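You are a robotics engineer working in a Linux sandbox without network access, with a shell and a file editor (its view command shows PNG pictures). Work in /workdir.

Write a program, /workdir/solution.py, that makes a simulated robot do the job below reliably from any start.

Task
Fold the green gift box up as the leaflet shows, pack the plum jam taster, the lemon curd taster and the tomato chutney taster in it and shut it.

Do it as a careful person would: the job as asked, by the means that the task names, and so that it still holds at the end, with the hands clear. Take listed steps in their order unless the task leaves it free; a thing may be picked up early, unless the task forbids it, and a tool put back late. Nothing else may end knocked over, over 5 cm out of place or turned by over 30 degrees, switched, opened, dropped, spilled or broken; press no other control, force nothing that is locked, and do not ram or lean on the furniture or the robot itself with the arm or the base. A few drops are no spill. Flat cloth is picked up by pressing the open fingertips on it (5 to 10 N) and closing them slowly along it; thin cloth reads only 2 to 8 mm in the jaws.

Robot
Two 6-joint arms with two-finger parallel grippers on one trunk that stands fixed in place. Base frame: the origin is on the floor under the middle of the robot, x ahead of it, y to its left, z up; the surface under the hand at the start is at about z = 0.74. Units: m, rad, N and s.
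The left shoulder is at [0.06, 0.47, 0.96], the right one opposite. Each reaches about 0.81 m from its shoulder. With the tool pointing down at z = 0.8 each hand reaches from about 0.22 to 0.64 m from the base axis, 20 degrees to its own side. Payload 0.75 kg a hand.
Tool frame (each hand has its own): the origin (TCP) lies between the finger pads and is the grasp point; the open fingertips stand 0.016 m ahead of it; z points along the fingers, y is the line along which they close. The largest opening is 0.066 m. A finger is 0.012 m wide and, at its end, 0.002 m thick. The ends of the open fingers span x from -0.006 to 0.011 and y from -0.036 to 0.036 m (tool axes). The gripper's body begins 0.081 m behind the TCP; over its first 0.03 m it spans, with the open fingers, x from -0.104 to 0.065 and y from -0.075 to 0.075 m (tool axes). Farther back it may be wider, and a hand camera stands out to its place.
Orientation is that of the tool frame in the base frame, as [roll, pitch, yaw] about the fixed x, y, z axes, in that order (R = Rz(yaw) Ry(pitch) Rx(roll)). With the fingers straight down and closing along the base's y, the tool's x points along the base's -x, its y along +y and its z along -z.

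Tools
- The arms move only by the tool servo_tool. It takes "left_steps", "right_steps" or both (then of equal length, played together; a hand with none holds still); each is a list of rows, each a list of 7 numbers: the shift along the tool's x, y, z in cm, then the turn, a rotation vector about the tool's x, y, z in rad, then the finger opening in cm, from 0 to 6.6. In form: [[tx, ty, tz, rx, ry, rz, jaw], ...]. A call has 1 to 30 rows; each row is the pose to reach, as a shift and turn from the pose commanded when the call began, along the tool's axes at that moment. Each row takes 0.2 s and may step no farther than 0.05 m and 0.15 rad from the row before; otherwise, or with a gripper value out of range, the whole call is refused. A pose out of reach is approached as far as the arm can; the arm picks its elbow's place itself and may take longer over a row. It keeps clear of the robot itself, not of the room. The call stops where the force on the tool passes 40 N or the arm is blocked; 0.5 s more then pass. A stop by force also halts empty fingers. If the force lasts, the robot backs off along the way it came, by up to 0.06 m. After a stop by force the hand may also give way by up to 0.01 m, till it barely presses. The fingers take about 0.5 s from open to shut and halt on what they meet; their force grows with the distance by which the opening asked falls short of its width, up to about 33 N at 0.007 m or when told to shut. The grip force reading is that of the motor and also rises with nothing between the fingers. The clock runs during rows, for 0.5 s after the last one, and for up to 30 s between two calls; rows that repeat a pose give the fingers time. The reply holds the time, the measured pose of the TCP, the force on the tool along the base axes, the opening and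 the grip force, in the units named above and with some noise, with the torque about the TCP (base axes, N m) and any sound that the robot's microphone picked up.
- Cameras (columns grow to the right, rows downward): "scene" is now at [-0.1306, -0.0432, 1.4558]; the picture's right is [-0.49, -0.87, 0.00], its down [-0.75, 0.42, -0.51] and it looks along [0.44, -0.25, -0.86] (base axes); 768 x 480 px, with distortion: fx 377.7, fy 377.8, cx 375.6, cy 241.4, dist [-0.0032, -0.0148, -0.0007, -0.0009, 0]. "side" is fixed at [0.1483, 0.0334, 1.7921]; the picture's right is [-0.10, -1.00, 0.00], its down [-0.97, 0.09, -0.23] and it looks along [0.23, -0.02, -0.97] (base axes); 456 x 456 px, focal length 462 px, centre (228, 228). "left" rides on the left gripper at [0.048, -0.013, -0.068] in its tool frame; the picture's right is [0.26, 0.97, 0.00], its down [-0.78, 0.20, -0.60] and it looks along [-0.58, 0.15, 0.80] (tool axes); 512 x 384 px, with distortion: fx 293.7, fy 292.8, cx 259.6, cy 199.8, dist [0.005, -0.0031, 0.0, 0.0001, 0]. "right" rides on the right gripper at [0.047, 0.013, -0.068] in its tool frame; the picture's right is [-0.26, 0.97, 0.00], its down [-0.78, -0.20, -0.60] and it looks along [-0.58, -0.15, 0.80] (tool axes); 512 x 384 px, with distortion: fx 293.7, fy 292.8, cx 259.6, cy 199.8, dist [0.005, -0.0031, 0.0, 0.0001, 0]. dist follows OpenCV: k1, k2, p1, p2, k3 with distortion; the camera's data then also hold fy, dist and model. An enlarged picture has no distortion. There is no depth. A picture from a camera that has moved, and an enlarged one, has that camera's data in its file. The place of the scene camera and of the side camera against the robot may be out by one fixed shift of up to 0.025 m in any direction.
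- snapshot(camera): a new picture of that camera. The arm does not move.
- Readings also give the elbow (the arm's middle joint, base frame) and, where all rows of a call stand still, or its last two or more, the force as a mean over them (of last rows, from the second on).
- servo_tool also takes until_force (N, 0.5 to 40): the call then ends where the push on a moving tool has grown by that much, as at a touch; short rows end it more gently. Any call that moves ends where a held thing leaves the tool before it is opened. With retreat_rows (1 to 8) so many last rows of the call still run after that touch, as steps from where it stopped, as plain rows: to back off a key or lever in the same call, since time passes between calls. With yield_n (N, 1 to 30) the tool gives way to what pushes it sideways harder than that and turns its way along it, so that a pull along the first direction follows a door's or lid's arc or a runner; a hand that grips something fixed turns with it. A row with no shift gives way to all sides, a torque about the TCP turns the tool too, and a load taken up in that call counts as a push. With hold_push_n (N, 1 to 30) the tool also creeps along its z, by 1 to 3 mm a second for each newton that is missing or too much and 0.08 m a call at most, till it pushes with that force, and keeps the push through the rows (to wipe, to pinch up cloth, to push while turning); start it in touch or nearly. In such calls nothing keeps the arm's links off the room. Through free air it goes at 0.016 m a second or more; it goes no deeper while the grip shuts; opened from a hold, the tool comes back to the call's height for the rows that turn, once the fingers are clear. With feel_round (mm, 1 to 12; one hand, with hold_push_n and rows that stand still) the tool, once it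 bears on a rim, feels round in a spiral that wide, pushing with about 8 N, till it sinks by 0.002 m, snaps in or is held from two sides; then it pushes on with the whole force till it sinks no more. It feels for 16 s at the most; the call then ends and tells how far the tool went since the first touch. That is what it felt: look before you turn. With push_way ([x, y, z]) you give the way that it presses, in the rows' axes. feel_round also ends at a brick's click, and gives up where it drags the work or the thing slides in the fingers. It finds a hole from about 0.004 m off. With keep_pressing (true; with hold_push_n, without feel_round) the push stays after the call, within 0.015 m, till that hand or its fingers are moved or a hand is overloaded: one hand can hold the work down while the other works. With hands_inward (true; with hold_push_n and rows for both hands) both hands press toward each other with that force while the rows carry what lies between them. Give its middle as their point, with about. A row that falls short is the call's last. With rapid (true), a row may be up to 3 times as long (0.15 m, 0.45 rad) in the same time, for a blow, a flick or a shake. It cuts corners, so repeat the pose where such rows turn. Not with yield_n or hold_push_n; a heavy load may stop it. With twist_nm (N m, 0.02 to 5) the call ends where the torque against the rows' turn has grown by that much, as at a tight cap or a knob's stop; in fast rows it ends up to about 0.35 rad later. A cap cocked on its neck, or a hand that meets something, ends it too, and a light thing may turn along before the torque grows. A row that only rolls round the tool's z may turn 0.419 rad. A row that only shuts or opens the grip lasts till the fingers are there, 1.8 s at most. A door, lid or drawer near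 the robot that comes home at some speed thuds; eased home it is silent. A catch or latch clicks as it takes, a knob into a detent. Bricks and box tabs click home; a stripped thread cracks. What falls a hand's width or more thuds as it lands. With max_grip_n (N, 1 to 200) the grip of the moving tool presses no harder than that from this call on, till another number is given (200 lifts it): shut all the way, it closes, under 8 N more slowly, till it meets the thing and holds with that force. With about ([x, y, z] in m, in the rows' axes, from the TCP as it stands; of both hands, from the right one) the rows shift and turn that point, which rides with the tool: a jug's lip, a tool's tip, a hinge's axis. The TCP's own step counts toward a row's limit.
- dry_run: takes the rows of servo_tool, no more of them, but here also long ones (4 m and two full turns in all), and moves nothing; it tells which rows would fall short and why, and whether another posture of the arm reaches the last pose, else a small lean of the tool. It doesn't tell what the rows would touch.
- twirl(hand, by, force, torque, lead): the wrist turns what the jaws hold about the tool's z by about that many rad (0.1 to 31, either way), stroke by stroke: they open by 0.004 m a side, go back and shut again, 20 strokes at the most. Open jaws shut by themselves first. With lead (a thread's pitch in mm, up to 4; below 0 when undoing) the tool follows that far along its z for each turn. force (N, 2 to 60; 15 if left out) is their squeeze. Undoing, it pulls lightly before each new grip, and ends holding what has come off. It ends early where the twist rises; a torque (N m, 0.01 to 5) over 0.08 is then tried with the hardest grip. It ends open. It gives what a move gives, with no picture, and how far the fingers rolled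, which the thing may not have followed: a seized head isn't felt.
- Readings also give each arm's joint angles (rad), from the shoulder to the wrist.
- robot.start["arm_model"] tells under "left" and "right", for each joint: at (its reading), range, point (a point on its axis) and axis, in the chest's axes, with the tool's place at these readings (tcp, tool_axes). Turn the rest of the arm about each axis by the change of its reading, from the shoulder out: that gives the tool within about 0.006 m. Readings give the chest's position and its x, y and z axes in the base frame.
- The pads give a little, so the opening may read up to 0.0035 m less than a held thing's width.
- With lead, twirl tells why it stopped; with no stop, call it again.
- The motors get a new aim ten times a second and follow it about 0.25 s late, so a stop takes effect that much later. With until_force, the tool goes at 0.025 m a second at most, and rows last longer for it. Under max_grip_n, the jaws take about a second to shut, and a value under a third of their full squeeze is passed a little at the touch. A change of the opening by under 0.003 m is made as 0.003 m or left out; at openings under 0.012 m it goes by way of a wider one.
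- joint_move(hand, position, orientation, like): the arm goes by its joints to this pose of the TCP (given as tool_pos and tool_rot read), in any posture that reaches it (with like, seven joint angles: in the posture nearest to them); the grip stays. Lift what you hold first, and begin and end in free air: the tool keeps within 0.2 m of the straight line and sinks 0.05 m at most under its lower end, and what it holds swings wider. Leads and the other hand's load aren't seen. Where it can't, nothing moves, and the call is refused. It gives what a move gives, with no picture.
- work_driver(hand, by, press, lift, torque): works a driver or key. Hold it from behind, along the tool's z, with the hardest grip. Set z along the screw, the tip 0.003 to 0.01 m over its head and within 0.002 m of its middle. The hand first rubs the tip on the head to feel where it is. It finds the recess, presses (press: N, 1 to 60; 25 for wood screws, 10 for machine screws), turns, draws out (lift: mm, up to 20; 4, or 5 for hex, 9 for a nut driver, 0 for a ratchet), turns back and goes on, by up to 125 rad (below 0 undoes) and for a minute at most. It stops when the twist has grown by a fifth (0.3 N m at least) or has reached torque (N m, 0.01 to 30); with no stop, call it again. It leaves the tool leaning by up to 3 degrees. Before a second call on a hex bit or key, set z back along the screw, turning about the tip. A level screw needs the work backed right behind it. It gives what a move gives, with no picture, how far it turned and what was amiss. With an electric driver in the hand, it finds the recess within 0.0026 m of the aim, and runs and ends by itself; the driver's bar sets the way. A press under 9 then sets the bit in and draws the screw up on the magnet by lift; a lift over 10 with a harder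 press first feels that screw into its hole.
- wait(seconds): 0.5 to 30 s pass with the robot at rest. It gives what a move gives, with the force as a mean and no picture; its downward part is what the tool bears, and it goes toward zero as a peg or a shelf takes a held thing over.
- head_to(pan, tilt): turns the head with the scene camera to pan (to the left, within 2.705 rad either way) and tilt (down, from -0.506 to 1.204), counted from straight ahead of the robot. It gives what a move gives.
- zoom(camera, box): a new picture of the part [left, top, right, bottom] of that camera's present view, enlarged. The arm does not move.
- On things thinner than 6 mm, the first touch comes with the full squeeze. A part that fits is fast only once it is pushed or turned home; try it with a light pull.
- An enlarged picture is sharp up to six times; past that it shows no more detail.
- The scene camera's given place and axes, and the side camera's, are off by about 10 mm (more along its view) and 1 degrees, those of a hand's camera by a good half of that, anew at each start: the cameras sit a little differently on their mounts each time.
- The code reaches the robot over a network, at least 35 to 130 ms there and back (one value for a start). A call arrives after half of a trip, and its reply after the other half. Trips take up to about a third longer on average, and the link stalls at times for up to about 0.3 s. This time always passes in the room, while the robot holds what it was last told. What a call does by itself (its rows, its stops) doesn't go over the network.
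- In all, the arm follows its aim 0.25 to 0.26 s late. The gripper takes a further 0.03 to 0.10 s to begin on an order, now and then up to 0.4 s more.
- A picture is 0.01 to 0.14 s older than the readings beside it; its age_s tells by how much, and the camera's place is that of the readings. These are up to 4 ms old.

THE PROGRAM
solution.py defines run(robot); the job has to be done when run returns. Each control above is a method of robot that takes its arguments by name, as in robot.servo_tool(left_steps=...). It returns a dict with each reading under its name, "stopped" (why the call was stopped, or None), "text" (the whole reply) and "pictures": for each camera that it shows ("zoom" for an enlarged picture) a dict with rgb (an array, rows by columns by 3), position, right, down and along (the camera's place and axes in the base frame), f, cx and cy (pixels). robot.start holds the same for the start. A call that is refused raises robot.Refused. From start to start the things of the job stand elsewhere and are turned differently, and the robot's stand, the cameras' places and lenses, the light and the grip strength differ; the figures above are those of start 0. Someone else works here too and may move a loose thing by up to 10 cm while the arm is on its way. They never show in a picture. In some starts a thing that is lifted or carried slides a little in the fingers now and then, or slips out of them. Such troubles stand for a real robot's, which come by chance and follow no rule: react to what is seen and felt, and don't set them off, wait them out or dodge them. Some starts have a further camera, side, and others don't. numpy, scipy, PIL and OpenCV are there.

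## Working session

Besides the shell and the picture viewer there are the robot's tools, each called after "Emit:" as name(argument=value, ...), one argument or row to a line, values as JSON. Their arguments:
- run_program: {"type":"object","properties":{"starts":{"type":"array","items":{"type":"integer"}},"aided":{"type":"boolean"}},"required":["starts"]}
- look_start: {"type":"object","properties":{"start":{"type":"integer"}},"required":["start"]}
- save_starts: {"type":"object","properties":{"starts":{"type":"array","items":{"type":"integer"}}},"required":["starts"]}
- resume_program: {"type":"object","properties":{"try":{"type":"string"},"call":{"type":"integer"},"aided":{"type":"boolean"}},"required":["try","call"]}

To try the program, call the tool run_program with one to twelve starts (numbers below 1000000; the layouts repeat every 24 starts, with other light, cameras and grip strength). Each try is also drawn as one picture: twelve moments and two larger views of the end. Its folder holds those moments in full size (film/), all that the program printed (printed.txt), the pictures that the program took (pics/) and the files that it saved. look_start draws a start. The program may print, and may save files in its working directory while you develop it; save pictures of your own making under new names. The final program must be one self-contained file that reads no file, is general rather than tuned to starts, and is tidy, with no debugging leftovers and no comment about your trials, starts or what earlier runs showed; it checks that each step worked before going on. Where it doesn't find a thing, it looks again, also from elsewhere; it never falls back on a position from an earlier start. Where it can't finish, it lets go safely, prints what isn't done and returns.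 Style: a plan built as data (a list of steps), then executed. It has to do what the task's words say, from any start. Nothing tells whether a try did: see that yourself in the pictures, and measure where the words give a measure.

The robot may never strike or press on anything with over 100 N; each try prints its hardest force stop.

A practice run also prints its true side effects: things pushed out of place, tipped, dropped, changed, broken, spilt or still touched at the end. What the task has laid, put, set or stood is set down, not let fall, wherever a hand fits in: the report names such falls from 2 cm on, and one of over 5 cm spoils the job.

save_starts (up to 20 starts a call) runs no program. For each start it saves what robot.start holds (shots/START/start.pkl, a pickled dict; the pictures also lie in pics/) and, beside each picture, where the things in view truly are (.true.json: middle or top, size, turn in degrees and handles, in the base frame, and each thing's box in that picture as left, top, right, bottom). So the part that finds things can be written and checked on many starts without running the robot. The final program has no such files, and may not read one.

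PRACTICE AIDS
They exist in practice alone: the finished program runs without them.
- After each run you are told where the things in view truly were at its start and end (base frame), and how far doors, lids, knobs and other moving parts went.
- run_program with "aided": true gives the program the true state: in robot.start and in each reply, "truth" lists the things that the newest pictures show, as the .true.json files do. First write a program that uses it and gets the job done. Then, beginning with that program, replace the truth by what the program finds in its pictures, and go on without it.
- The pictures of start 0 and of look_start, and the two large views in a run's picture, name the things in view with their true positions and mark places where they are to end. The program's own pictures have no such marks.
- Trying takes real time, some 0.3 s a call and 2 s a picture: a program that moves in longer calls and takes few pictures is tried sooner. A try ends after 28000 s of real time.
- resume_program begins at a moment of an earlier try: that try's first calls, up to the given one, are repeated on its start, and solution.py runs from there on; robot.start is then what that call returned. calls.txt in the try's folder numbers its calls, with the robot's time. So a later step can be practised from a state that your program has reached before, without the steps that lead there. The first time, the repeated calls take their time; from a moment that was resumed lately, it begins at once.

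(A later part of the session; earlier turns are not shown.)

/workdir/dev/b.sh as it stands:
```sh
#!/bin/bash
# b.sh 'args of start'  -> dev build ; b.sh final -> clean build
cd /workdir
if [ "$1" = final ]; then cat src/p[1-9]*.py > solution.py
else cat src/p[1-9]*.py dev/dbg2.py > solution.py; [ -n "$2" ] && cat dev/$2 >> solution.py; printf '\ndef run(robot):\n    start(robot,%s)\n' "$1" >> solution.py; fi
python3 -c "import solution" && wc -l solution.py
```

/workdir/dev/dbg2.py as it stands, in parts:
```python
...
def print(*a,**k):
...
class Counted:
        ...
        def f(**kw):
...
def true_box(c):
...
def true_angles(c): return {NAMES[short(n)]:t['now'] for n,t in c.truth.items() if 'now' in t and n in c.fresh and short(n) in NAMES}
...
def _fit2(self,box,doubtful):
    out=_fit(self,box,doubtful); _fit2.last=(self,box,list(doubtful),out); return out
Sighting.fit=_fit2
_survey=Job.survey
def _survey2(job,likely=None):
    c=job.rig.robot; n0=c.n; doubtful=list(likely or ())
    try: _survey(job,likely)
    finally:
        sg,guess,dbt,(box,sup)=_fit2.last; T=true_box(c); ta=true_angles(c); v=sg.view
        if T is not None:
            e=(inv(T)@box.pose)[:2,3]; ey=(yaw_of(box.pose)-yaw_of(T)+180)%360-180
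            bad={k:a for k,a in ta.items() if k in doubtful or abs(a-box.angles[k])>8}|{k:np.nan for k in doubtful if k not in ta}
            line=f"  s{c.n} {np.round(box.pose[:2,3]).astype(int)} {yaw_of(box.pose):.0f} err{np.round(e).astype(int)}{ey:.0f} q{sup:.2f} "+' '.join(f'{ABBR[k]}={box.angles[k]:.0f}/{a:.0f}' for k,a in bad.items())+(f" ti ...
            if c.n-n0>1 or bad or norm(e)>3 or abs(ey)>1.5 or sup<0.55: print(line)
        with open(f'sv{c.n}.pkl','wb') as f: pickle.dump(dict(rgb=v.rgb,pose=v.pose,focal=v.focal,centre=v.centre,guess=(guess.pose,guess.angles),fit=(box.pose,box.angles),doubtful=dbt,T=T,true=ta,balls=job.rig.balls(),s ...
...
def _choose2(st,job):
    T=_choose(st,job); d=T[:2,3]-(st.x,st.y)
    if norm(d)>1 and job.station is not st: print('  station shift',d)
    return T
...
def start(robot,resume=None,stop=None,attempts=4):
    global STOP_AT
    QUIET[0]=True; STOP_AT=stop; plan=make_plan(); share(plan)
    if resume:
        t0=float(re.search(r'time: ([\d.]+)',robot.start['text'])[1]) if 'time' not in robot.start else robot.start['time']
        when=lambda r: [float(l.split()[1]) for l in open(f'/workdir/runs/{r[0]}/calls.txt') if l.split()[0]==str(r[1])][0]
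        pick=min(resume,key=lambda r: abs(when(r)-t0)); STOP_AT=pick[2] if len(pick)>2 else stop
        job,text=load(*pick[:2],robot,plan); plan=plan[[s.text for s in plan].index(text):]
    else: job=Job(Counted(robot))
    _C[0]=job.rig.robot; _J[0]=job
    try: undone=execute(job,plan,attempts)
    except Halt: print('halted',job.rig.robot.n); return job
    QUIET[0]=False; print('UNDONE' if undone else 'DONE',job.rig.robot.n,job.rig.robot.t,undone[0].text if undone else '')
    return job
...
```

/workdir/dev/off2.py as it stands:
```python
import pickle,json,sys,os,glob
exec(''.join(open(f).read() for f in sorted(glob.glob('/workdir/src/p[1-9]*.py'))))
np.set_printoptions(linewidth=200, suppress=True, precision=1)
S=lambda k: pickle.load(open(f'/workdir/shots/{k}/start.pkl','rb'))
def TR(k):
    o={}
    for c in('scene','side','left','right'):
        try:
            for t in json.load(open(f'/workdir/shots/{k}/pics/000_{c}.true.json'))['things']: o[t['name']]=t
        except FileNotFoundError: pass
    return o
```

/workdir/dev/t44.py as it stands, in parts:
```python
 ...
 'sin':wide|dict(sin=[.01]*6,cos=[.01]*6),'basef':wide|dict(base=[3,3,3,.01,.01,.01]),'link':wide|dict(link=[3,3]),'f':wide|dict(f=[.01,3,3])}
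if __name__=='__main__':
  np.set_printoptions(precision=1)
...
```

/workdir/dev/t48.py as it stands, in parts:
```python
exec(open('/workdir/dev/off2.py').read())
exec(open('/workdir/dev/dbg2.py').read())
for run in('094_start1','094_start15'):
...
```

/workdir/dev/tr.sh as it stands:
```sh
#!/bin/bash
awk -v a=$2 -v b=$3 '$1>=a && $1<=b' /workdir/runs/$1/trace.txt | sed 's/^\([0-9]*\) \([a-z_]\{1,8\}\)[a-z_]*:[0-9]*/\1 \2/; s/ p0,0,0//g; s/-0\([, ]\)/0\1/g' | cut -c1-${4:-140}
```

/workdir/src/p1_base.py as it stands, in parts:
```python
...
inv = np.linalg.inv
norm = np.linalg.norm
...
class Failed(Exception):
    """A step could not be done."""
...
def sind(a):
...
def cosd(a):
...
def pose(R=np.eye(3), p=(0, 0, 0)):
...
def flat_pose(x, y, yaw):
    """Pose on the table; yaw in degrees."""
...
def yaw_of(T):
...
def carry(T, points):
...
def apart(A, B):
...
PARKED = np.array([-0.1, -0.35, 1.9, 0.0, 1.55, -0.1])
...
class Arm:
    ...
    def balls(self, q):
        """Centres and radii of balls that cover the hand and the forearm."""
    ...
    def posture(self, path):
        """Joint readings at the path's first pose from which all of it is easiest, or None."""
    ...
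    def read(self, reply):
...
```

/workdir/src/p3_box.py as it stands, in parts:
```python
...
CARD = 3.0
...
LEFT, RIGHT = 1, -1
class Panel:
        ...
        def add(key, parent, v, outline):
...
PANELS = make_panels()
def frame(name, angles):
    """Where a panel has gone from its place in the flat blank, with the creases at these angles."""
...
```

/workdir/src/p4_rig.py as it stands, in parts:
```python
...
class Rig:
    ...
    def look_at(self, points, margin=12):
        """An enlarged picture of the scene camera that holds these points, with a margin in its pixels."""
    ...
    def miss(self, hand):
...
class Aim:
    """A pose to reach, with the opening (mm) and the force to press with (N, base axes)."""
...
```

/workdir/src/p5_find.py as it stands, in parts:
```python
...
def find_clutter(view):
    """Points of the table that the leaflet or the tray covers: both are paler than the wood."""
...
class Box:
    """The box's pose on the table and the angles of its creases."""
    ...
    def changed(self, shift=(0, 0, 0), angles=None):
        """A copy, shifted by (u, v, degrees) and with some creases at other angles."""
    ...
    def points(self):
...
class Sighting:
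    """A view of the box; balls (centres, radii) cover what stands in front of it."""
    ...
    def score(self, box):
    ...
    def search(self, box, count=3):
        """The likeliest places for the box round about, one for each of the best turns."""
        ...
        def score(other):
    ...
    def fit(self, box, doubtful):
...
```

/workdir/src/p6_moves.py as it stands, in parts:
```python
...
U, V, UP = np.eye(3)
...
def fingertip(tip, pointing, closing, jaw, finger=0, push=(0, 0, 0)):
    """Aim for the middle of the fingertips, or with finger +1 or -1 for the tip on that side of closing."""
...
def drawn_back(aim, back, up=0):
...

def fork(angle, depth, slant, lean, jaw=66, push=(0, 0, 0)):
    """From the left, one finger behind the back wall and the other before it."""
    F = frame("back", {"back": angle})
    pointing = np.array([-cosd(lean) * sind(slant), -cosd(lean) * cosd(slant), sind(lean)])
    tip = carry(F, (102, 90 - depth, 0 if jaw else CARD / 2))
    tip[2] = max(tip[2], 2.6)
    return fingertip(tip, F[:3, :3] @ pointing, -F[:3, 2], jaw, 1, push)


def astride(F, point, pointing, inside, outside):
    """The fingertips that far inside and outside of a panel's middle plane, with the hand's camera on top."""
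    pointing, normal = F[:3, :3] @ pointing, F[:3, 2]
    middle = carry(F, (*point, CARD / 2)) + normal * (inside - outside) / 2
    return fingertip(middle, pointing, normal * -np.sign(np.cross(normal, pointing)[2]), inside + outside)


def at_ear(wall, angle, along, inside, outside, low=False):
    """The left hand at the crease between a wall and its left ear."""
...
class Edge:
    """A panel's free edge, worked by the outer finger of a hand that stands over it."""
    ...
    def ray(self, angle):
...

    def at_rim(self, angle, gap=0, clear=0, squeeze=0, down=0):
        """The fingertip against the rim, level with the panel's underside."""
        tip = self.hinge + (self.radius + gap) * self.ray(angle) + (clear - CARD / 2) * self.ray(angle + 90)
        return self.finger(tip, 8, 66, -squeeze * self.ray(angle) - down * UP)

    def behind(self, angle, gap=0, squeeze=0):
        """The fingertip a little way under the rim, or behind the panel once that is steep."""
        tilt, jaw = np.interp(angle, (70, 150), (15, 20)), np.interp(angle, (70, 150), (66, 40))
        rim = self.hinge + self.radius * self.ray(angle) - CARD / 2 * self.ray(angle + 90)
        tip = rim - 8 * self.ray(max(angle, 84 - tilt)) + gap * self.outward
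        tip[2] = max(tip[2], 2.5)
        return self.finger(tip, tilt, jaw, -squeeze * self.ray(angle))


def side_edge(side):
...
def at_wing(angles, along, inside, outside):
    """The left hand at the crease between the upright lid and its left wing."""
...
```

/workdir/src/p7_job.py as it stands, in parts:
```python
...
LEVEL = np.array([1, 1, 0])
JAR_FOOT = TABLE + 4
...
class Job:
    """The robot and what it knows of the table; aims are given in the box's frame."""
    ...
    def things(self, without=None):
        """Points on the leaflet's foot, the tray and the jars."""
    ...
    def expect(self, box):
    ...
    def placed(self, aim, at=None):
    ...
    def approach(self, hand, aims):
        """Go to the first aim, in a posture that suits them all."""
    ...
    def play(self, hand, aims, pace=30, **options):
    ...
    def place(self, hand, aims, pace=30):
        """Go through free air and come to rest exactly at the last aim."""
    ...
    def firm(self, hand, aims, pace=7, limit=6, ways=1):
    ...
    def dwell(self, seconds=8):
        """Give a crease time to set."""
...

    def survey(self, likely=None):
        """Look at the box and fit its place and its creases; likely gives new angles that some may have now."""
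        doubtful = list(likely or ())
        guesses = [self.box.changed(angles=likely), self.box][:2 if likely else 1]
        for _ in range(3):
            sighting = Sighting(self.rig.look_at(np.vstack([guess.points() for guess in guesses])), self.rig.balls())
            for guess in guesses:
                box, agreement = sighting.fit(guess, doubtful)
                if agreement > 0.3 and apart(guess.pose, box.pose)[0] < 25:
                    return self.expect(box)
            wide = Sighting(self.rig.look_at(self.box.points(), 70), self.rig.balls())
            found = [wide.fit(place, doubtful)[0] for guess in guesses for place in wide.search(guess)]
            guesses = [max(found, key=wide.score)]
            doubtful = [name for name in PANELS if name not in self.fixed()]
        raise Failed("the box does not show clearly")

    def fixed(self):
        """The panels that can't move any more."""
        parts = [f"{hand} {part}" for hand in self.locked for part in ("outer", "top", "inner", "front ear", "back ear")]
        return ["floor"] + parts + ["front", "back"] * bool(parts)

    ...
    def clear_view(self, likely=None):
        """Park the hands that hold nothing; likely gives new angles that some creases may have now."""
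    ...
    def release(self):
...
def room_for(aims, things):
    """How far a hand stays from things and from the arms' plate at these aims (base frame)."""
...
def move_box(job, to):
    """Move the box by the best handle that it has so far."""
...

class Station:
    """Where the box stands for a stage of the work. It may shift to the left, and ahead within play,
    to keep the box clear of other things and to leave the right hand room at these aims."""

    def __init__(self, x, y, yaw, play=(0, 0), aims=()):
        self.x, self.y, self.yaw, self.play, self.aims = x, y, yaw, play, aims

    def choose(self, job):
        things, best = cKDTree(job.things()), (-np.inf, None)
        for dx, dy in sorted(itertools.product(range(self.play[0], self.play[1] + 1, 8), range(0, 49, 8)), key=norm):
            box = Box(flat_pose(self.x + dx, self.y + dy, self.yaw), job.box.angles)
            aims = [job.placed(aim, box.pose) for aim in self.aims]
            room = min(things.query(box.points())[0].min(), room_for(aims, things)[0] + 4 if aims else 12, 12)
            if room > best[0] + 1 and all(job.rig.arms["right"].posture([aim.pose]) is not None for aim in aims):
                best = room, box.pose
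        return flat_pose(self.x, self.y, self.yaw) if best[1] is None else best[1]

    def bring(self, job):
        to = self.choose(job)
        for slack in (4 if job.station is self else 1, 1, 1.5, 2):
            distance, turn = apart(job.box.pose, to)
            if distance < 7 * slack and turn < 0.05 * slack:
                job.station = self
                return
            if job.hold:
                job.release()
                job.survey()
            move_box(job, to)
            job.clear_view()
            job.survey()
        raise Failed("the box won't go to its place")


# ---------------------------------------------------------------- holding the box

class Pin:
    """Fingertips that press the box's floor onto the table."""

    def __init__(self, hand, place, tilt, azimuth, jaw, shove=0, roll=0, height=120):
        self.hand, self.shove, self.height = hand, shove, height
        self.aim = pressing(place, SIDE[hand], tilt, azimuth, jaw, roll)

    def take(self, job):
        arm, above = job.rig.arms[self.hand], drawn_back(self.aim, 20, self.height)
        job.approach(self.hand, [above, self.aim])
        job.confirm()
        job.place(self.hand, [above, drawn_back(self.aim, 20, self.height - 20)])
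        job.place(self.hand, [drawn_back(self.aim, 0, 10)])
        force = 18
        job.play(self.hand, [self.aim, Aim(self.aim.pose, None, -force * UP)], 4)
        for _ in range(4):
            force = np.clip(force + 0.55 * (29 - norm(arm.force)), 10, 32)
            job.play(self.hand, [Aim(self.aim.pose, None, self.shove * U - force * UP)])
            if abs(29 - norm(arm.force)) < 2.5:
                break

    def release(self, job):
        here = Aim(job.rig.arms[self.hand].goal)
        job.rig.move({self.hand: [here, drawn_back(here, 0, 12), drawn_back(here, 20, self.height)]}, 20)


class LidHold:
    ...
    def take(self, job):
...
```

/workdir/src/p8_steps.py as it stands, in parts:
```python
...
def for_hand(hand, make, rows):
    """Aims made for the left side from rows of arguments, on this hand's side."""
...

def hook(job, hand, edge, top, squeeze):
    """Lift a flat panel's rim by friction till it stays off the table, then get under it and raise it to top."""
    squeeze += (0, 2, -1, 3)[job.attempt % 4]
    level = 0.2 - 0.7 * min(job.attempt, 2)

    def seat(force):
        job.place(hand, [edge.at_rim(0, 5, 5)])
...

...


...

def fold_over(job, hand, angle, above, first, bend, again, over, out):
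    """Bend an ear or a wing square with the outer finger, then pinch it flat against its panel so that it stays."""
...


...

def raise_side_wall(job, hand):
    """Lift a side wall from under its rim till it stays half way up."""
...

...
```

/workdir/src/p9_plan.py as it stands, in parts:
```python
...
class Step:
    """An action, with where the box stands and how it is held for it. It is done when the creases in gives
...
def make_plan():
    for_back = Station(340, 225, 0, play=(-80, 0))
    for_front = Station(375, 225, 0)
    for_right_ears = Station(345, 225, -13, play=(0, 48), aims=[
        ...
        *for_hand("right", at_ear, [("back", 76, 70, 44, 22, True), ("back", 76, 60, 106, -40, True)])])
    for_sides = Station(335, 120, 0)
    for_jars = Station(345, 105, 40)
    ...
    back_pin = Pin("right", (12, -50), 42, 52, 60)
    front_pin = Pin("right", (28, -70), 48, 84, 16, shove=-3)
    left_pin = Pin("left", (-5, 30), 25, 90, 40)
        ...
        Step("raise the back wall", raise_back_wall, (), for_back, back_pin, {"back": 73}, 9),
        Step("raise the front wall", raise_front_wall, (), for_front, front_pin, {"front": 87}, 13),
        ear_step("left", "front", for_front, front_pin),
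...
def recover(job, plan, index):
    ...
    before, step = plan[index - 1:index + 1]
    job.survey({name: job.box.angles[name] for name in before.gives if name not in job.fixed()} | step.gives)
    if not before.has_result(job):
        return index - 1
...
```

```bash
cd /workdir && for s in 4 8 19; do grep "raise_front" runs/093_start$s/trace.txt | tail -24 | awk '{k=$3; if(k!=pk) print; pk=k}' | sed 's/ raise_front_wall:[0-9]*//; s/ p0,0,0//; s/ w[0-9]*//' | tail -7 | head -6 | cut -c1-110; echo; done; grep -B3 -A2 "STOP" runs/093_start22/log.txt | head -12; grep "take:" runs/093_start22/trace.txt | head -9 | cut -c1-120
```

```text
308 L[-47,-30,154] m0.8,1.0,0.9 F-0,0,-2 R|F25 m-28,11,1 box10,-2,1,-3
360 L[-25,-30,66] m-6.7,-1.0,-2.3 F-6,3,3 R|F29 m-29,11,1 box4,-2,1,-2 fw=82
363 L[-10,-30,61] m-1.3,-1.0,2.0 p0,2,5 F-8,1,3 R|F28 m-26,9,1 box4,-2,1,-2 rfe=-2 fw=107
365 L[3,-30,49] m0.2,-1.7,4.0 p2,1,1 F-6,1,8 R|F28 m-7,1,1 box4,-2,1,-2 lfe=1 fw=129
369 L[7,-30,44] m1.1,-1.3,3.2 p3,-0,-9 F-4,-0,13 R|F29 m-4,-1,1 box4,-2,1,-2 rfe=-7 lfe=-7 fw=138
373 L[10,-30,39] m1.4,-1.4,5.4 p2,-1,-10 F-6,4,20 R|F28 m-1,-2,1 box4,-2,1,-2 rfe=-16 lfe=-16 fw=143

287 L[-47,-30,154] m1.0,-2.1,0.5 F0,0,-2 R|F26 m-31,11,1 box15,-1,1,-3
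336 L[-25,-30,66] m-4.2,-1.4,-0.9 F-6,5,2 R|F27 m-32,12,1 box7,-0,1,-2 fw=87
338 L[-10,-30,61] m-1.0,-2.2,2.3 p1,0,1 F-7,4,5 R|F27 m-24,7,1 box7,-0,1,-2 rfe=-4 fw=109
342 L[3,-30,49] m-0.0,-2.1,3.1 p2,1,-5 F-6,0,9 R|F26 m-8,-1,1 box7,-0,1,-2 fw=130 lfe=0
346 L[7,-30,44] m-0.4,-2.0,3.6 p2,2,-10 F-4,-1,13 R|F26 m-5,-2,1 box7,-0,1,-2 rfe=-5 fw=136 lfe=-2
350 L[10,-30,39] m0.6,-2.0,5.2 p3,-0,-10 F-7,3,16 R|F27 m-3,-4,1 box7,-0,1,-2 rfe=-13 fw=142 lfe=-13

314 L[-47,-30,154] m-0.3,-1.4,1.4 F-0,0,-2 R|F26 m-27,11,-0 box13,-1,1,-2
364 L[-25,-30,66] m-6.5,-0.2,-2.9 F-5,4,2 R|F29 m-33,12,0 box3,-1,1,0 fw=84
367 L[-10,-30,61] m-0.6,-0.7,1.5 p1,1,5 F-9,5,3 R|F28 m-23,8,-0 box3,-1,1,0 rfe=-4 fw=110
368 L[3,-30,49] m0.8,-2.1,2.6 p2,0,3 F-8,4,6 R|F28 m-7,0,-0 box3,-1,1,0 rfe=-1 fw=131
372 L[7,-30,44] m-0.5,-1.3,3.8 p0,2,-1 F-6,0,12 R|F28 m-5,-1,-0 box3,-1,1,-1 lfe=-3 rfe=-6 fw=137
376 L[10,-30,39] m-1.0,-0.9,4.5 p2,1,-10 F-7,2,19 R|F28 m-2,-2,-0 box3,-1,1,-1 lfe=-16 rfe=-16 fw=143

  s127 [340 222] 1 err[ 4 -2]-0 q0.70 
  s143 [340 222] 0 err[ 3 -2]-1 q0.72 lbe=22/21 bw=0/0
#143 t179 raise the back wall
  STOP 150 row 8 (right hand): the force on the tool passed its limit at 40 N (the readings are from 
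  FAILED 152 ['raise_back_wall:1611', 'play:1196', 'move:733', 'send:715']
Could not raise the back wall: a move was stopped in row 8 (right hand): the force on the tool passed its limit at 40 N (the readings are from after the stop); the commanded pose is now the measured one.
--
  s507 [336 121] 0 err[ 3 -1]-1 q0.61 
  s510 [336 121] 0 err[ 3 -1]-1 q0.62 fw=78/86
  s517 [334 123] -0 err[ 3 -1]-0 q0.69 
  STOP 552 row 3 (right hand): slid
  s581 [331 121] -1 err[ 2 -1]-1 q0.60 row=51/nan rwt=33/nan riw=90/nan
113 take:1487 R[-31,-716,309] m-5.9,551.5,-73.9 p0,0,0 F-1,-5,-0 w40 box-3,2,2,0
114 take:1487 R[-37,-164,235] m39.9,96.3,-110.5 p0,0,0 F-3,-6,-1 w40 box-3,2,2,0
116 take:1489 R[4,-61,121] m-0.5,2.3,2.5 p0,0,0 F1,0,1 w60 box-3,2,2,0
117 take:1489 R[4,-61,121] m-0.2,1.2,0.4 p0,0,0 F2,3,-2 w60 box-3,2,2,0
118 take:1489 R[4,-61,121] m-0.0,0.4,-0.8 p0,0,0 F3,7,0 w60 box-3,2,2,0
119 take:1490 R[12,-50,16] m-1.7,-2.5,-5.0 p0,0,0 F-2,-6,3 w60 box-3,2,2,0
120 take:1490 R[12,-50,16] m-0.9,0.0,-2.7 p0,0,0 F-1,0,-2 w60 box-3,2,2,0
121 take:1490 R[12,-50,16] m0.4,0.6,1.4 p0,0,0 F1,1,-2 w60 box-3,2,2,0
122 take:1490 R[12,-50,16] m0.9,0.4,1.1 p0,0,0 F-2,-4,0 w60 box-3,2,2,0
```

```bash
cd /workdir && dev/tr.sh 093_start22 123 126 150;  dev/tr.sh 093_start22 145 152 150; echo; n=$(grep STOP runs/093_start15/log.txt | head -1 | awk '{print $2}'); dev/tr.sh 093_start15 $((n-3)) $((n+2)) 150; echo; grep "raise_back" runs/093_start8/trace.txt | sed -n '3,8p' | cut -c1-150
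```

```text
123 take R[12,-50,6] m-0.1,-2.3,0.3 p0,0,-18 F2,2,16 w60 box-4,2,1,0
124 take R[12,-50,6] m-0.1,-2.8,0.2 p0,0,-25 F0,1,22 w60 box-4,1,1,0
125 take R[12,-50,6] m-0.4,-2.8,0.1 p0,0,-29 F0,-2,26 w60 box-4,1,1,0
126 take R[12,-50,6] m-0.2,-2.9,-0.0 p0,0,-30 F2,1,29 w60 box-4,1,1,0
145 raise_ba L[-28,115,159] m124.4,25.3,-74.9 F-2,0,2 w66 R|F32 m0,-3,0 box-3,2,1,1
146 raise_ba L[102,138,29] m0.7,0.3,-0.5 F-2,0,2 w60 R|F33 m0,-3,0 box-3,2,1,1
147 raise_ba L[53,97,47] m33.1,3.6,-13.3 F-4,2,1 w2 R|F32 m0,-3,0 box-3,2,1,0 lbe=12 bw=47
148 raise_ba L[53,97,47] m3.6,4.1,-3.3 F8,0,-7 w2 R|F33 m0,-3,0 box-3,2,2,1 lbe=-2 bw=94
149 raise_ba L[53,97,47] m3.1,4.0,-3.3 F6,1,-7 w2 R|F33 m0,-3,0 box-3,2,2,1
150 raise_ba L[66,70,46] m3.4,29.9,-3.3 p0,0,-12 F1,0,-1 w24 R|F5 m-1,-3,1 box-4,2,1,1 lbe=16 bw=58
151 raise_ba L[66,70,46] m3.8,30.3,-4.0 p0,0,-12 F1,-1,0 w24 R|F28 m0,-3,0 box-4,2,1,1
152 raise_ba L[66,70,46] m3.9,30.3,-4.3 p0,0,-12 F1,0,-1 w24 R|F31 m-1,-3,0 box-4,2,1,1

180 raise_ba L[53,97,47] m33.5,3.4,-12.5 F-4,2,1 w2 R|F34 m-2,-2,-1 box6,1,1,0 bw=48 lbe=13
181 raise_ba L[53,97,47] m5.2,4.1,-1.8 F6,2,-10 w2 R|F35 m-2,-2,-1 box6,1,2,0 bw=94 lbe=-2
182 raise_ba L[53,97,47] m5.0,4.2,-2.0 F6,1,-9 w2 R|F34 m-2,-2,-1 box6,1,2,-0
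183 raise_ba L[66,70,46] m8.3,19.9,1.2 p0,0,-12 F1,0,0 w2 R|F5 m-2,-2,0 box5,1,2,0 bw=71
184 raise_ba L[66,70,46] m8.1,20.1,1.1 p0,0,-12 F2,0,0 w2 R|F32 m-3,-1,-1 box5,1,2,-0
185 raise_ba L[66,70,46] m7.9,20.0,0.9 p0,0,-12 F-1,0,0 w2 R|F34 m-3,-1,-1 box5,1,2,-0

157 raise_back_wall:1606 L[-27,111,162] m123.0,27.3,-79.7 p0,0,0 F-4,0,1 w65 R|F31 m1,-2,1 box4,-0,1,-0
158 raise_back_wall:1607 L[102,138,29] m-1.6,-0.4,1.0 p0,0,0 F-3,-1,2 w60 R|F30 m1,-2,1 box4,-0,1,-0
159 raise_back_wall:1607 L[102,138,29] m-0.3,-1.3,0.4 p0,0,0 F-2,-0,1 w60 R|F30 m1,-2,1 box4,-0,1,-0
160 raise_back_wall:1607 L[102,138,29] m1.0,-0.0,-1.8 p0,0,0 F1,-1,2 w60 R|F29 m1,-2,1 box4,-0,1,-0
161 raise_back_wall:1607 L[102,138,29] m-0.6,0.9,0.6 p0,0,0 F3,-0,-3 w60 R|F31 m1,-2,1 box4,-0,1,-0
162 raise_back_wall:1609 L[53,97,47] m35.0,3.8,-12.7 p0,0,0 F-3,2,2 w2 R|F30 m1,-2,1 box5,-0,1,-0 bw=46 lbe=13
```

```bash
cd /workdir && python3 - <<'EOF'
p='src/p6_moves.py'; s=open(p).read()
a=s.index('def fork('); b=s.index('def astride(')
s=s[:a]+'''def fork(wall, angle, depth, slant, lean, jaw, down=0):
    """From the left, one finger behind the front or back wall and the other before it."""
    end, F = 1 if wall == "back" else -1, frame(wall, {wall: angle})
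    pointing = np.array([-end * cosd(lean) * sind(slant), -cosd(lean) * cosd(slant), sind(lean)])
    tip = carry(F, (end * 102, 90 - depth, 0 if jaw else CARD / 2))
    tip[2] = max(tip[2], 2.6)
    return fingertip(tip, F[:3, :3] @ pointing, -end * F[:3, 2], jaw, end, -down * UP)


'''+s[b:]
open(p,'w').write(s)

p='src/p8_steps.py'; s=open(p).read()
a=s.index('def hook('); b=s.index('def fold_over(')
s=s[:a]+'''def feel_table(job, hand, edge):
    """The height beside a rim at which the fingertip just clears the table."""
    job.place(hand, [edge.at_rim(0, 7, 6)])
    for level in (2, 0.5, -1, -2.5, -4):
        job.play(hand, [edge.at_rim(0, 7, level)], 1.5)
        short = job.rig.miss(hand)[2]
        if short > 1.3:
            return level + short + 0.8
    raise Failed("the finger does not find the table")


def lift_rim(job, hand, edge, top, seconds):
    """Lift a flat panel's rim by friction till it stays off the table, then get under it and bend it up to top."""
    def seat(force):
        job.place(hand, [edge.at_rim(0, 6, level + 3)])
        job.play(hand, [edge.at_rim(0, 5, level)] + [edge.at_rim(0, 0, level, f) for f in (1, force / 2, force)], 1.5)

    squeeze = (5, 6.5, 4, 8)[job.attempt % 4]
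    job.approach(hand, [edge.at_rim(0, 7, 120), edge.at_rim(0), edge.behind(top)])
    level = feel_table(job, hand, edge)
    seat(squeeze)
    job.play(hand, [edge.at_rim(angle, 0, level, squeeze) for angle in (3, 21)], 0.9, ease=0.008)
    job.dwell(5)
    job.play(hand, [edge.at_rim(12, 0, level, squeeze / 2), edge.at_rim(8, 2, level), edge.at_rim(6, 6, level)], 2, ease=0.004)
    seat(4)
    job.play(hand, [edge.at_rim(4, 0, level - 1, 4), edge.behind(14, squeeze=4), edge.behind(20, squeeze=3)], 1.5, ease=0.008)
    job.play(hand, [edge.behind(angle, squeeze=2) for angle in np.linspace(26, top, 5)], 5)
    job.dwell(seconds)
    off = edge.behind(top / 3, 14)
    job.play(hand, [edge.behind(top - 10), edge.behind(top / 2, 4), off, drawn_back(off, 0, 70)], 8)


def by_the_ear(wall, slants):
    """Aims that bring a finger under a flat wall's lifted ear, and aims that then pinch the ear and raise the wall."""
    beside = fork(wall, 0, -66, slants[0], -33, 60)
    way_in = [drawn_back(beside, 0, 60), drawn_back(beside, 0, 12), drawn_back(beside, -2, 2)]
    lift = [fork(wall, 0, depth, slants[0], -33, 60) for depth in (-58, -7)] + [fork(wall, 10, -7, slants[1], -35, 20)]
    lift += [fork(wall, 24, -7, slants[2], -31, 0)] * 3
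    return way_in, lift + [fork(wall, angle, -7, 17, lean, 0) for angle, lean in ((45, -15), (62, 0), (80, 4), (95, 4))]


def raise_back_wall(job):
    """Lift the back wall by its ear, take it in the jaws and bend it well past upright."""
    def at(*row):
        return fork("back", *row)

    angle = job.box.angles["back"]
    over = [at(a, 20, 17, lean, 0, down) for a, lean, down in (
        (78, 4, 12), (95, 5, 12), (108, 5, 11), (120, 6, 10), (131 + 4 * min(job.attempt, 2), 6, 9))]
    if angle < 50:
        way_in, lift = by_the_ear("back", (0, 4, 12))
        slide = [at(74, -7, 17, 4, 0), at(70, -7, 17, 4, 24), at(70, -7, 17, 4, 24), at(70, 20, 17, 4, 24)]
    else:
        beside = at(angle - 4, -70, 17, 0, 40)
        way_in, lift, slide = [drawn_back(beside, 0, 90), beside], [], [at(angle - 4, 20, 17, 0, 40)]
    job.approach("left", way_in + lift + slide + over)
    job.place("left", way_in[1:])
    if lift:
        job.play("left", lift, 6)
        job.dwell(2)
    job.play("left", slide + [at(74, 20, 17, 4, 0)] * 4 + over[:1], 7)
    job.expect(job.box.changed(angles={"back": 78}))
    job.release()
    job.firm("left", over[1:], limit=5, ways=LEVEL)
    job.dwell()
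    job.play("left", [at(110, 20, 17, 5, 0, 8), at(90, 20, 17, 4, 0, 4), at(80, 20, 17, 3, 0)], 8)
    beside = at(72, -70, 18, 0, 30)
    job.play("left", [at(72, 20, 17, 0, 30)] * 2 + [beside, drawn_back(beside, 0, 90)], 12)


def lift_front_wall(job):
    """Lift the front wall by its ear till it stays half way up."""
    way_in, lift = by_the_ear("front", (-15, -10, 2))
    beside = fork("front", 58, -70, 17, -8, 40)
    way_out = [fork("front", 62, -7, 17, 0, 0)] + [fork("front", 58, -7, 17, -4, 40)] * 2 + [beside, drawn_back(beside, 0, 90)]
    job.approach("left", way_in + lift + way_out)
    job.place("left", way_in[1:])
    job.play("left", lift, 6)
    job.dwell(2)
    job.play("left", way_out, 10)


def raise_front_wall(job):
    """Push the front wall over from behind, far enough for it to spring back upright."""
    edge, angle = Edge((-56.5, -30), -U, 64, -1), job.box.angles["front"]
    behind = edge.behind(angle - 6, 12)
    job.approach("left", [drawn_back(behind, 0, 90), behind, edge.behind(149)])
    job.place("left", [drawn_back(behind, 0, 90), behind], 15)
    job.play("left", [edge.behind(angle), edge.behind(max(angle, 75))], 5)
    job.firm("left", [edge.behind(a) for a in (95, 115, 135, 142, 149)], limit=10)
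    job.dwell()
    off = edge.behind(76, 6)
    job.play("left", [edge.behind(a) for a in (125, 105, 85)] + [off, drawn_back(off, 0, 90)], 10)


'''+s[b:]
open(p,'w').write(s)

p='src/p6_moves.py'; s=open(p).read()
s=s.replace("def at_rim(self, angle, gap=0, clear=0, squeeze=0, down=0):","def at_rim(self, angle, gap=0, clear=0, squeeze=0):").replace("-squeeze * self.ray(angle) - down * UP)","-squeeze * self.ray(angle))")
open(p,'w').write(s)

p='src/p7_job.py'; s=open(p).read()
s=s.replace("jaw, shove=0, roll=0, height=120):\n        self.hand, self.shove, self.height = hand, shove, height","jaw, roll=0, height=120):\n        self.hand, self.height = hand, height")
a=s.index("        force = 18\n"); b=s.index("    def release(self, job):\n        here = Aim")
s=s[:a]+'''        force = 18
        job.play(self.hand, [self.aim, Aim(self.aim.pose, None, -force * UP)], 4)
        for _ in range(3):
            force = np.clip(force + 0.55 * (27 - norm(arm.force)), 10, 28)
            job.play(self.hand, [Aim(self.aim.pose, None, -force * UP)])
            if abs(27 - norm(arm.force)) < 3:
                break

'''+s[b:]
a=s.index("    def survey("); b=s.index("    def fixed(")
s=s[:a]+'''    def survey(self, likely=None, trust=100):
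        """Look at the box and fit its place and its creases. Some creases may have the angles in likely now,
        or still their old ones; trust is the number of pixels by which the former get the benefit of the doubt."""
        doubtful = list(likely or ())
        guesses = [self.box.changed(angles=likely), self.box][:2 if likely else 1]
        for _ in range(3):
            sighting = Sighting(self.rig.look_at(np.vstack([guess.points() for guess in guesses])), self.rig.balls())
            fits = [(box, sighting.score(box) + bonus) for guess, bonus in zip(guesses, (trust, 0))
                    for box, agreement in [sighting.fit(guess, doubtful)]
                    if agreement > 0.3 and apart(guess.pose, box.pose)[0] < 25]
            if fits:
                return self.expect(max(fits, key=lambda fit: fit[1])[0])
            wide = Sighting(self.rig.look_at(self.box.points(), 70), self.rig.balls())
            found = [wide.fit(place, doubtful)[0] for guess in guesses for place in wide.search(guess)]
            guesses = [max(found, key=wide.score)]
            doubtful = [name for name in PANELS if name not in self.fixed()]
        raise Failed("the box does not show clearly")

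'''+s[b:]
open(p,'w').write(s)

p='src/p9_plan.py'; s=open(p).read()
s=s.replace('''        Step("raise the front wall", raise_front_wall''','''        Step("lift the left front ear", lift_rim, ("left", Edge((-85, 90), V, 51.5, 1), 46, 1), for_front, front_pin,
             {"left front ear": 19, "front": 0}, 10),
        Step("lift the front wall", lift_front_wall, (), for_front, front_pin, {"front": 52, "left front ear": 8}, 28),
        Step("raise the front wall", raise_front_wall''')
s=s.replace(", 16, shove=-3)",", 16)").replace("for_front = Station(375, 225, 0)","for_front = Station(380, 222, -2)")
s=s.replace("""| step.gives)
""","""| step.gives, -100)
""")
open(p,'w').write(s)

p='dev/dbg2.py'; s=open(p).read()
a=s.index("def _survey2"); b=s.index("        if T is not None:\n            e=(inv(T)@box.pose)")
s=s[:a]+'''def _survey2(job,likely=None,*a):
    c=job.rig.robot; n0=c.n; doubtful=list(likely or ()); _fit2.all=[]
    try: _survey(job,likely,*a)
    finally:
        sg,guess,dbt,(box,sup)=([f for f in _fit2.all if f[3][0] is job.box] or _fit2.all)[-1]; T=true_box(c); ta=true_angles(c); v=sg.view
'''+s[b:]
s=s.replace("_fit2.last=(self,box,list(doubtful),out); return out","_fit2.all.append((self,box,list(doubtful),out)); return out").replace("Sighting.fit=_fit2","_fit2.all=[]; Sighting.fit=_fit2")
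s=s.replace("pick=min(resume","plan0=plan; pick=min(resume").replace("plan=plan[[s.text for s in plan].index(text):]","k=[s.text for s in plan].index(text); plan=[Step('-',lambda job:0)]+plan[k:]")
open(p,'w').write(s)
EOF
cat > dev/t49.py <<'EOF'
# reachability of every step at its chosen station, with random joint offsets
exec(open('/workdir/dev/off2.py').read())
class R_:
    Refused=KeyError
    def __init__(s,k): s.start=S(k)
class Done(Exception): pass
def check(k,rng,only=None):
    job=Job(R_(k)); rig=job.rig; tr=TR(k)
    for a in rig.arms.values(): a.offset=rng.normal(0,1,6)*[.015,.015,.015,.04,.04,.04]; a.q=PARKED.copy()
    job.jars={n[:-7]:np.array([*np.array(t['centre'][:2])*1000,JAR_FOOT]) for n,t in tr.items() if n.endswith(' taster')}
    job.clutter=find_clutter(rig.scene); job.box=Box(flat_pose(340,200,0)); out=[]; st=None
    def travel(hand,path):
        raise Done(rig.arms[hand].posture(path) is not None)
    rig.travel=travel
    for step in make_plan()[3:]:
        if step.station is None or step.action is pack_jar: continue
        if step.station is not st:
            st=step.station; job.box=Box(st.choose(job),job.box.angles); d=job.box.pose[:2,3]-(st.x,st.y)
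            if norm(d)>1: out.append(f'({st.x}{d.astype(int)})')
        for nm,f in(('hold',lambda: step.hold.take(job)),('',lambda: step.action(job,*step.arguments))):
            try: f()
            except Done as e:
                if not e.args[0]: out.append(nm+'!'+step.text)
        job.box=job.box.changed(angles=step.gives)
    print(k,*out,flush=True)
if __name__=='__main__':
    for k in map(int,sys.argv[1:]): check(k,np.random.default_rng(k))
EOF
(python3 dev/t49.py 0 1 2 3 4 5 6 7 8 9 10 11 > /tmp/a.txt 2>&1 & python3 dev/t49.py 12 13 14 15 16 17 18 19 20 21 22 23 > /tmp/b.txt 2>&1; wait); cat /tmp/a.txt /tmp/b.txt | cut -c1-200
```

```text
0
1
2
3 (340[-56   0])
4
5
6
7 (340[-72   0])
8
9 (340[-72   0])
10 (340[-40   0]) (345[ 0 48]) !fold the right front ear in
11 (340[-8  8])
12
13 (340[-32   0])
14
15 (340[-56   0])
16 (340[-72   0])
17
18 (340[-16   0])
19 (340[0 8]) (380[0 8]) (345[ 0 16])
20
21
22
23
```

```bash
cd /workdir && python3 - <<'EOF'
p='src/p8_steps.py'; s=open(p).read()
a=s.index('def fold_over('); b=s.index('def raise_side_wall(')
s=s[:a]+'''def fold_over(job, hand, angle, way):
    """Bend an ear or a wing square with the outer finger, then pinch it flat against its panel so that it stays."""
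    job.approach(hand, sum(way.values(), []))
    if angle < 50:
        job.place(hand, way["first"][:1])
        job.play(hand, way["first"][1:], 10)
        job.firm(hand, way["bend"])
        job.dwell(2)
    job.place(hand, way["again"], 15)
    job.firm(hand, way["over"])
    job.dwell()
    job.play(hand, way["out"], 12)


def ear_way(hand, wall):
    stands, depth = (76, -16) if wall == "back" else (82, -19)

    def aims(*rows):
        return for_hand(hand, lambda more, *rest: at_ear(wall, stands + more, *rest), rows)

    first, out = aims((0, 70, 44, 22, True), (0, 46, 44, 22, True)), aims((8, depth, 44, 8), (4, 62, 44, 12))
    return dict(above=[drawn_back(first[0], 10, 110)], first=first,
                bend=aims((0, 44, 78, -12, True), (0, 38, 93, -27, True), (0, 24, 104, -38, True),
                          (0, 6, 108, -42, True), (0, -10, 106, -40, True)),
                again=aims((0, 60, 106, -40, True), (2, 58, 24, 20)),
                over=aims((2, 20, 24, 20), (3, 2, 28, 20), (5, depth, 26, 14), (8, depth, 12, 1.5)),
                out=out + [drawn_back(out[-1], 10, 110)])


def fold_ear(job, hand, wall):
    fold_over(job, hand, job.box.angles[f"{hand} {wall} ear"], ear_way(hand, wall))


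def fold_wing(job, hand):
    def aims(*rows):
        return for_hand(hand, lambda *row: at_wing(job.box.angles, *row), rows)

    first = aims((75, 44, 22), (48, 44, 22))
    fold_over(job, hand, job.box.angles[f"{hand} wing"], dict(
        above=[drawn_back(first[0], 20)], first=first,
        bend=aims((47, 79, -13), (41, 95, -29), (26, 107, -41), (6, 111, -45), (-12, 108, -42)),
        again=aims((65, 108, -42), (62, 24, 20)),
        over=aims((24, 24, 20), (2, 28, 20), (-24, 26, 14), (-24, 7.5, 1.5)),
        out=aims((-24, 50, 8), (62, 50, 12))))


'''+s[b:]
open(p,'w').write(s)
EOF
cat > dev/t50.py <<'EOF'
exec(open('/workdir/dev/t49.py').read().split("def check")[0])
for k in(10,19):
    job=Job(R_(k)); rig=job.rig; tr=TR(k); arm=rig.arms['right']
    job.jars={n[:-7]:np.array([*np.array(t['centre'][:2])*1000,JAR_FOOT]) for n,t in tr.items() if n.endswith(' taster')}; print(k,[v[:2].round().tolist() for v in job.jars.values()])
    job.clutter=find_clutter(rig.scene); things=cKDTree(job.things())
    W={'fe':sum(ear_way('right','front').values(),[]),'be':sum(ear_way('right','back').values(),[]),'hook':[side_edge(RIGHT).at_rim(0,7),side_edge(RIGHT).behind(62)],'side':for_hand("right", on_side_wall, [(0, 20, 14, 42, 0, 0, gap) for gap in (0, 24)])}
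    for x,y,yaw in((345,225,-13),(345,241,-13),(345,257,-13),(345,273,-13),(375,241,-13),(345,241,-22),(375,257,-22),(345,241,0)):
        B=flat_pose(x,y,yaw); box=Box(B,{'front':86,'back':73})
        print('  ',x,y,yaw,'box %.0f'%things.query(box.points())[0].min(),*[f"{n}:{room_for(A,things)[0]:.0f},{room_for(A,things)[1]:.0f}{'' if arm.posture([a.pose for a in A]) is not None else ' X'}" for n,w in W.items() for A in[[job.placed(a,B) for a in w]]])
EOF
python3 dev/t50.py
```

```text
10 [[262.0, -201.0], [287.0, -143.0], [312.0, -86.0]]
   345 225 -13 box 31 fe:47,-10 be:-2,39 hook:14,51 side:-14,30
   345 241 -13 box 47 fe:59,-10 be:12,39 hook:27,51 side:-6,30
   345 257 -13 box 63 fe:73,-10 be:17,39 hook:38,51 side:-1,30
   345 273 -13 box 78 fe:84,-10 X be:21,39 hook:51,51 side:2,30
   375 241 -13 box 54 fe:59,17 be:15,68 hook:32,81 side:-15,60
   345 241 -22 box 43 fe:75,-29 be:7,9 hook:36,22 side:21,-14
   375 257 -22 box 68 fe:81,-7 X be:17,36 hook:46,51 side:20,16
   345 241 0 box 43 fe:44,30 be:26,87 hook:37,98 side:1,98
19 [[338.0, -82.0], [395.0, -109.0], [452.0, -136.0]]
   345 225 -13 box 11 fe:52,-10 be:-7,39 hook:28,51 side:8,30
   345 241 -13 box 24 fe:63,-10 be:7,39 hook:39,51 side:12,30
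   345 257 -13 box 39 fe:76,-10 be:8,39 hook:46,51 side:20,30
   345 273 -13 box 54 fe:88,-10 X be:13,39 hook:56,51 side:22,30
   375 241 -13 box 22 fe:55,17 be:7,68 hook:21,81 side:-11,60
   345 241 -22 box 51 fe:89,-29 be:20,9 hook:71,22 side:20,-14
   375 257 -22 box 45 fe:87,-7 X be:15,36 hook:57,51 side:21,16
   345 241 0 box 25 fe:50,30 be:6,87 hook:9,98 side:-17,98
```

```bash
cd /workdir && python3 - <<'EOF'
p='src/p7_job.py'; s=open(p).read()
a=s.index('class Station:'); b=s.index('# ---------------------------------------------------------------- holding the box')
s=s[:a]+'''class Station:
    """Where the box stands for a stage of the work. It may shift to the left, and ahead and round within play,
    to keep the box clear of other things and to leave the right hand room on these ways."""

    def __init__(self, x, y, yaw, ahead=(0,), turns=(0,), ways=()):
        shifts = sorted(itertools.product(ahead, range(0, 49, 8), turns), key=lambda shift: norm(np.multiply(shift, (1, 1, 2))))
        self.places, self.ways = [flat_pose(x + dx, y + dy, yaw + turn) for dx, dy, turn in shifts], ways
        self.place = None

    def choose(self, job):
        things, best = cKDTree(job.things()), (-np.inf, self.places[0])
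        for place in self.places:
            ways = [[job.placed(aim, place) for aim in way] for way in self.ways]
            room = min(things.query(Box(place, job.box.angles).points())[0].min(), 12,
                       *(min(np.add(room_for(way, things), (4, 14))) for way in ways))
            if room > best[0] + 1 and all(job.rig.arms["right"].posture([aim.pose for aim in way]) is not None for way in ways):
                best = room, place
            if best[0] > 11:
                break
        return best[1]

    def bring(self, job):
        if job.station is not self:
            self.place = self.choose(job)
        for slack in (4 if job.station is self else 1, 1, 1.5, 2):
            distance, turn = apart(job.box.pose, self.place)
            if distance < 7 * slack and turn < 0.05 * slack:
                job.station = self
                return
            if job.hold:
                job.release()
                job.survey()
            move_box(job, self.place)
            job.clear_view()
            job.survey()
        raise Failed("the box won't go to its place")


'''+s[b:]
open(p,'w').write(s)
p='src/p9_plan.py'; s=open(p).read()
a=s.index('    for_back = '); b=s.index('    for_sides = ')
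s=s[:a]+'''    for_back = Station(340, 225, 0, ahead=range(-80, 1, 8))
    for_front = Station(380, 222, -2)
    for_right_ears = Station(355, 222, -13, ahead=range(-10, 41, 10), turns=range(-8, 13, 4), ways=[
        sum(ear_way("right", "front").values(), []), sum(ear_way("right", "back").values(), []),
        [side_edge(RIGHT).at_rim(0, 7), side_edge(RIGHT).behind(62)],
        for_hand("right", on_side_wall, [(0, 20, 14, 42, 0, 0, gap) for gap in (24, 0)])])
'''+s[b:]
open(p,'w').write(s)
p='dev/dbg2.py'; s=open(p).read()
s=s.replace("""d=T[:2,3]-(st.x,st.y)
    if norm(d)>1 and job.station is not st: print('  station shift',d)""","""d=T[:2,3]-st.places[0][:2,3]; t=yaw_of(T)-yaw_of(st.places[0])
    if norm(d)>1 or abs(t)>1: print('  station shift',d,round(t))""")
open(p,'w').write(s)
p='dev/t49.py'; s=open(p).read()
s=s.replace("d=job.box.pose[:2,3]-(st.x,st.y)\n            if norm(d)>1: out.append(f'({st.x}{d.astype(int)})')","""d=job.box.pose[:2,3]-st.places[0][:2,3]; t=yaw_of(job.box.pose)-yaw_of(st.places[0]); th=cKDTree(job.things())
            if norm(d)>1 or abs(t)>1: out.append(f"({st.places[0][0,3]:.0f}{d.astype(int)}{t:.0f} box{th.query(job.box.points())[0].min():.0f} "+' '.join('%.0f,%.0f'%room_for([job.placed(a) for a in w],th) for w in st.ways)+')')""")
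open(p,'w').write(s)
EOF
(python3 dev/t49.py 0 1 2 3 4 5 6 7 8 9 10 11 > /tmp/a.txt 2>&1 & python3 dev/t49.py 12 13 14 15 16 17 18 19 20 21 22 23 > /tmp/b.txt 2>&1; wait); cat /tmp/a.txt /tmp/b.txt | grep "(\|!\|rror" | cut -c1-200
```

```text
3 (340[-56   0]0 box17 )
7 (340[-72   0]0 box17 )
9 (340[-72   0]0 box17 )
10 (340[-40   0]0 box17 ) (355[10  0]12 box32 28,45 14,103 30,115 10,113)
11 (340[-8  8]0 box11 )
13 (340[-32   0]0 box17 )
15 (340[-56   0]0 box18 )
16 (340[-72   0]0 box13 )
18 (340[-16   0]0 box13 )
19 (340[0 8]0 box17 ) (380[0 8]0 box15 ) (355[10 16]-4 box21 63,-4 6,44 38,58 14,30)
```

```bash
cd /workdir && dev/b.sh 'attempts=2' e55.py
```

```text
2167 solution.py
```

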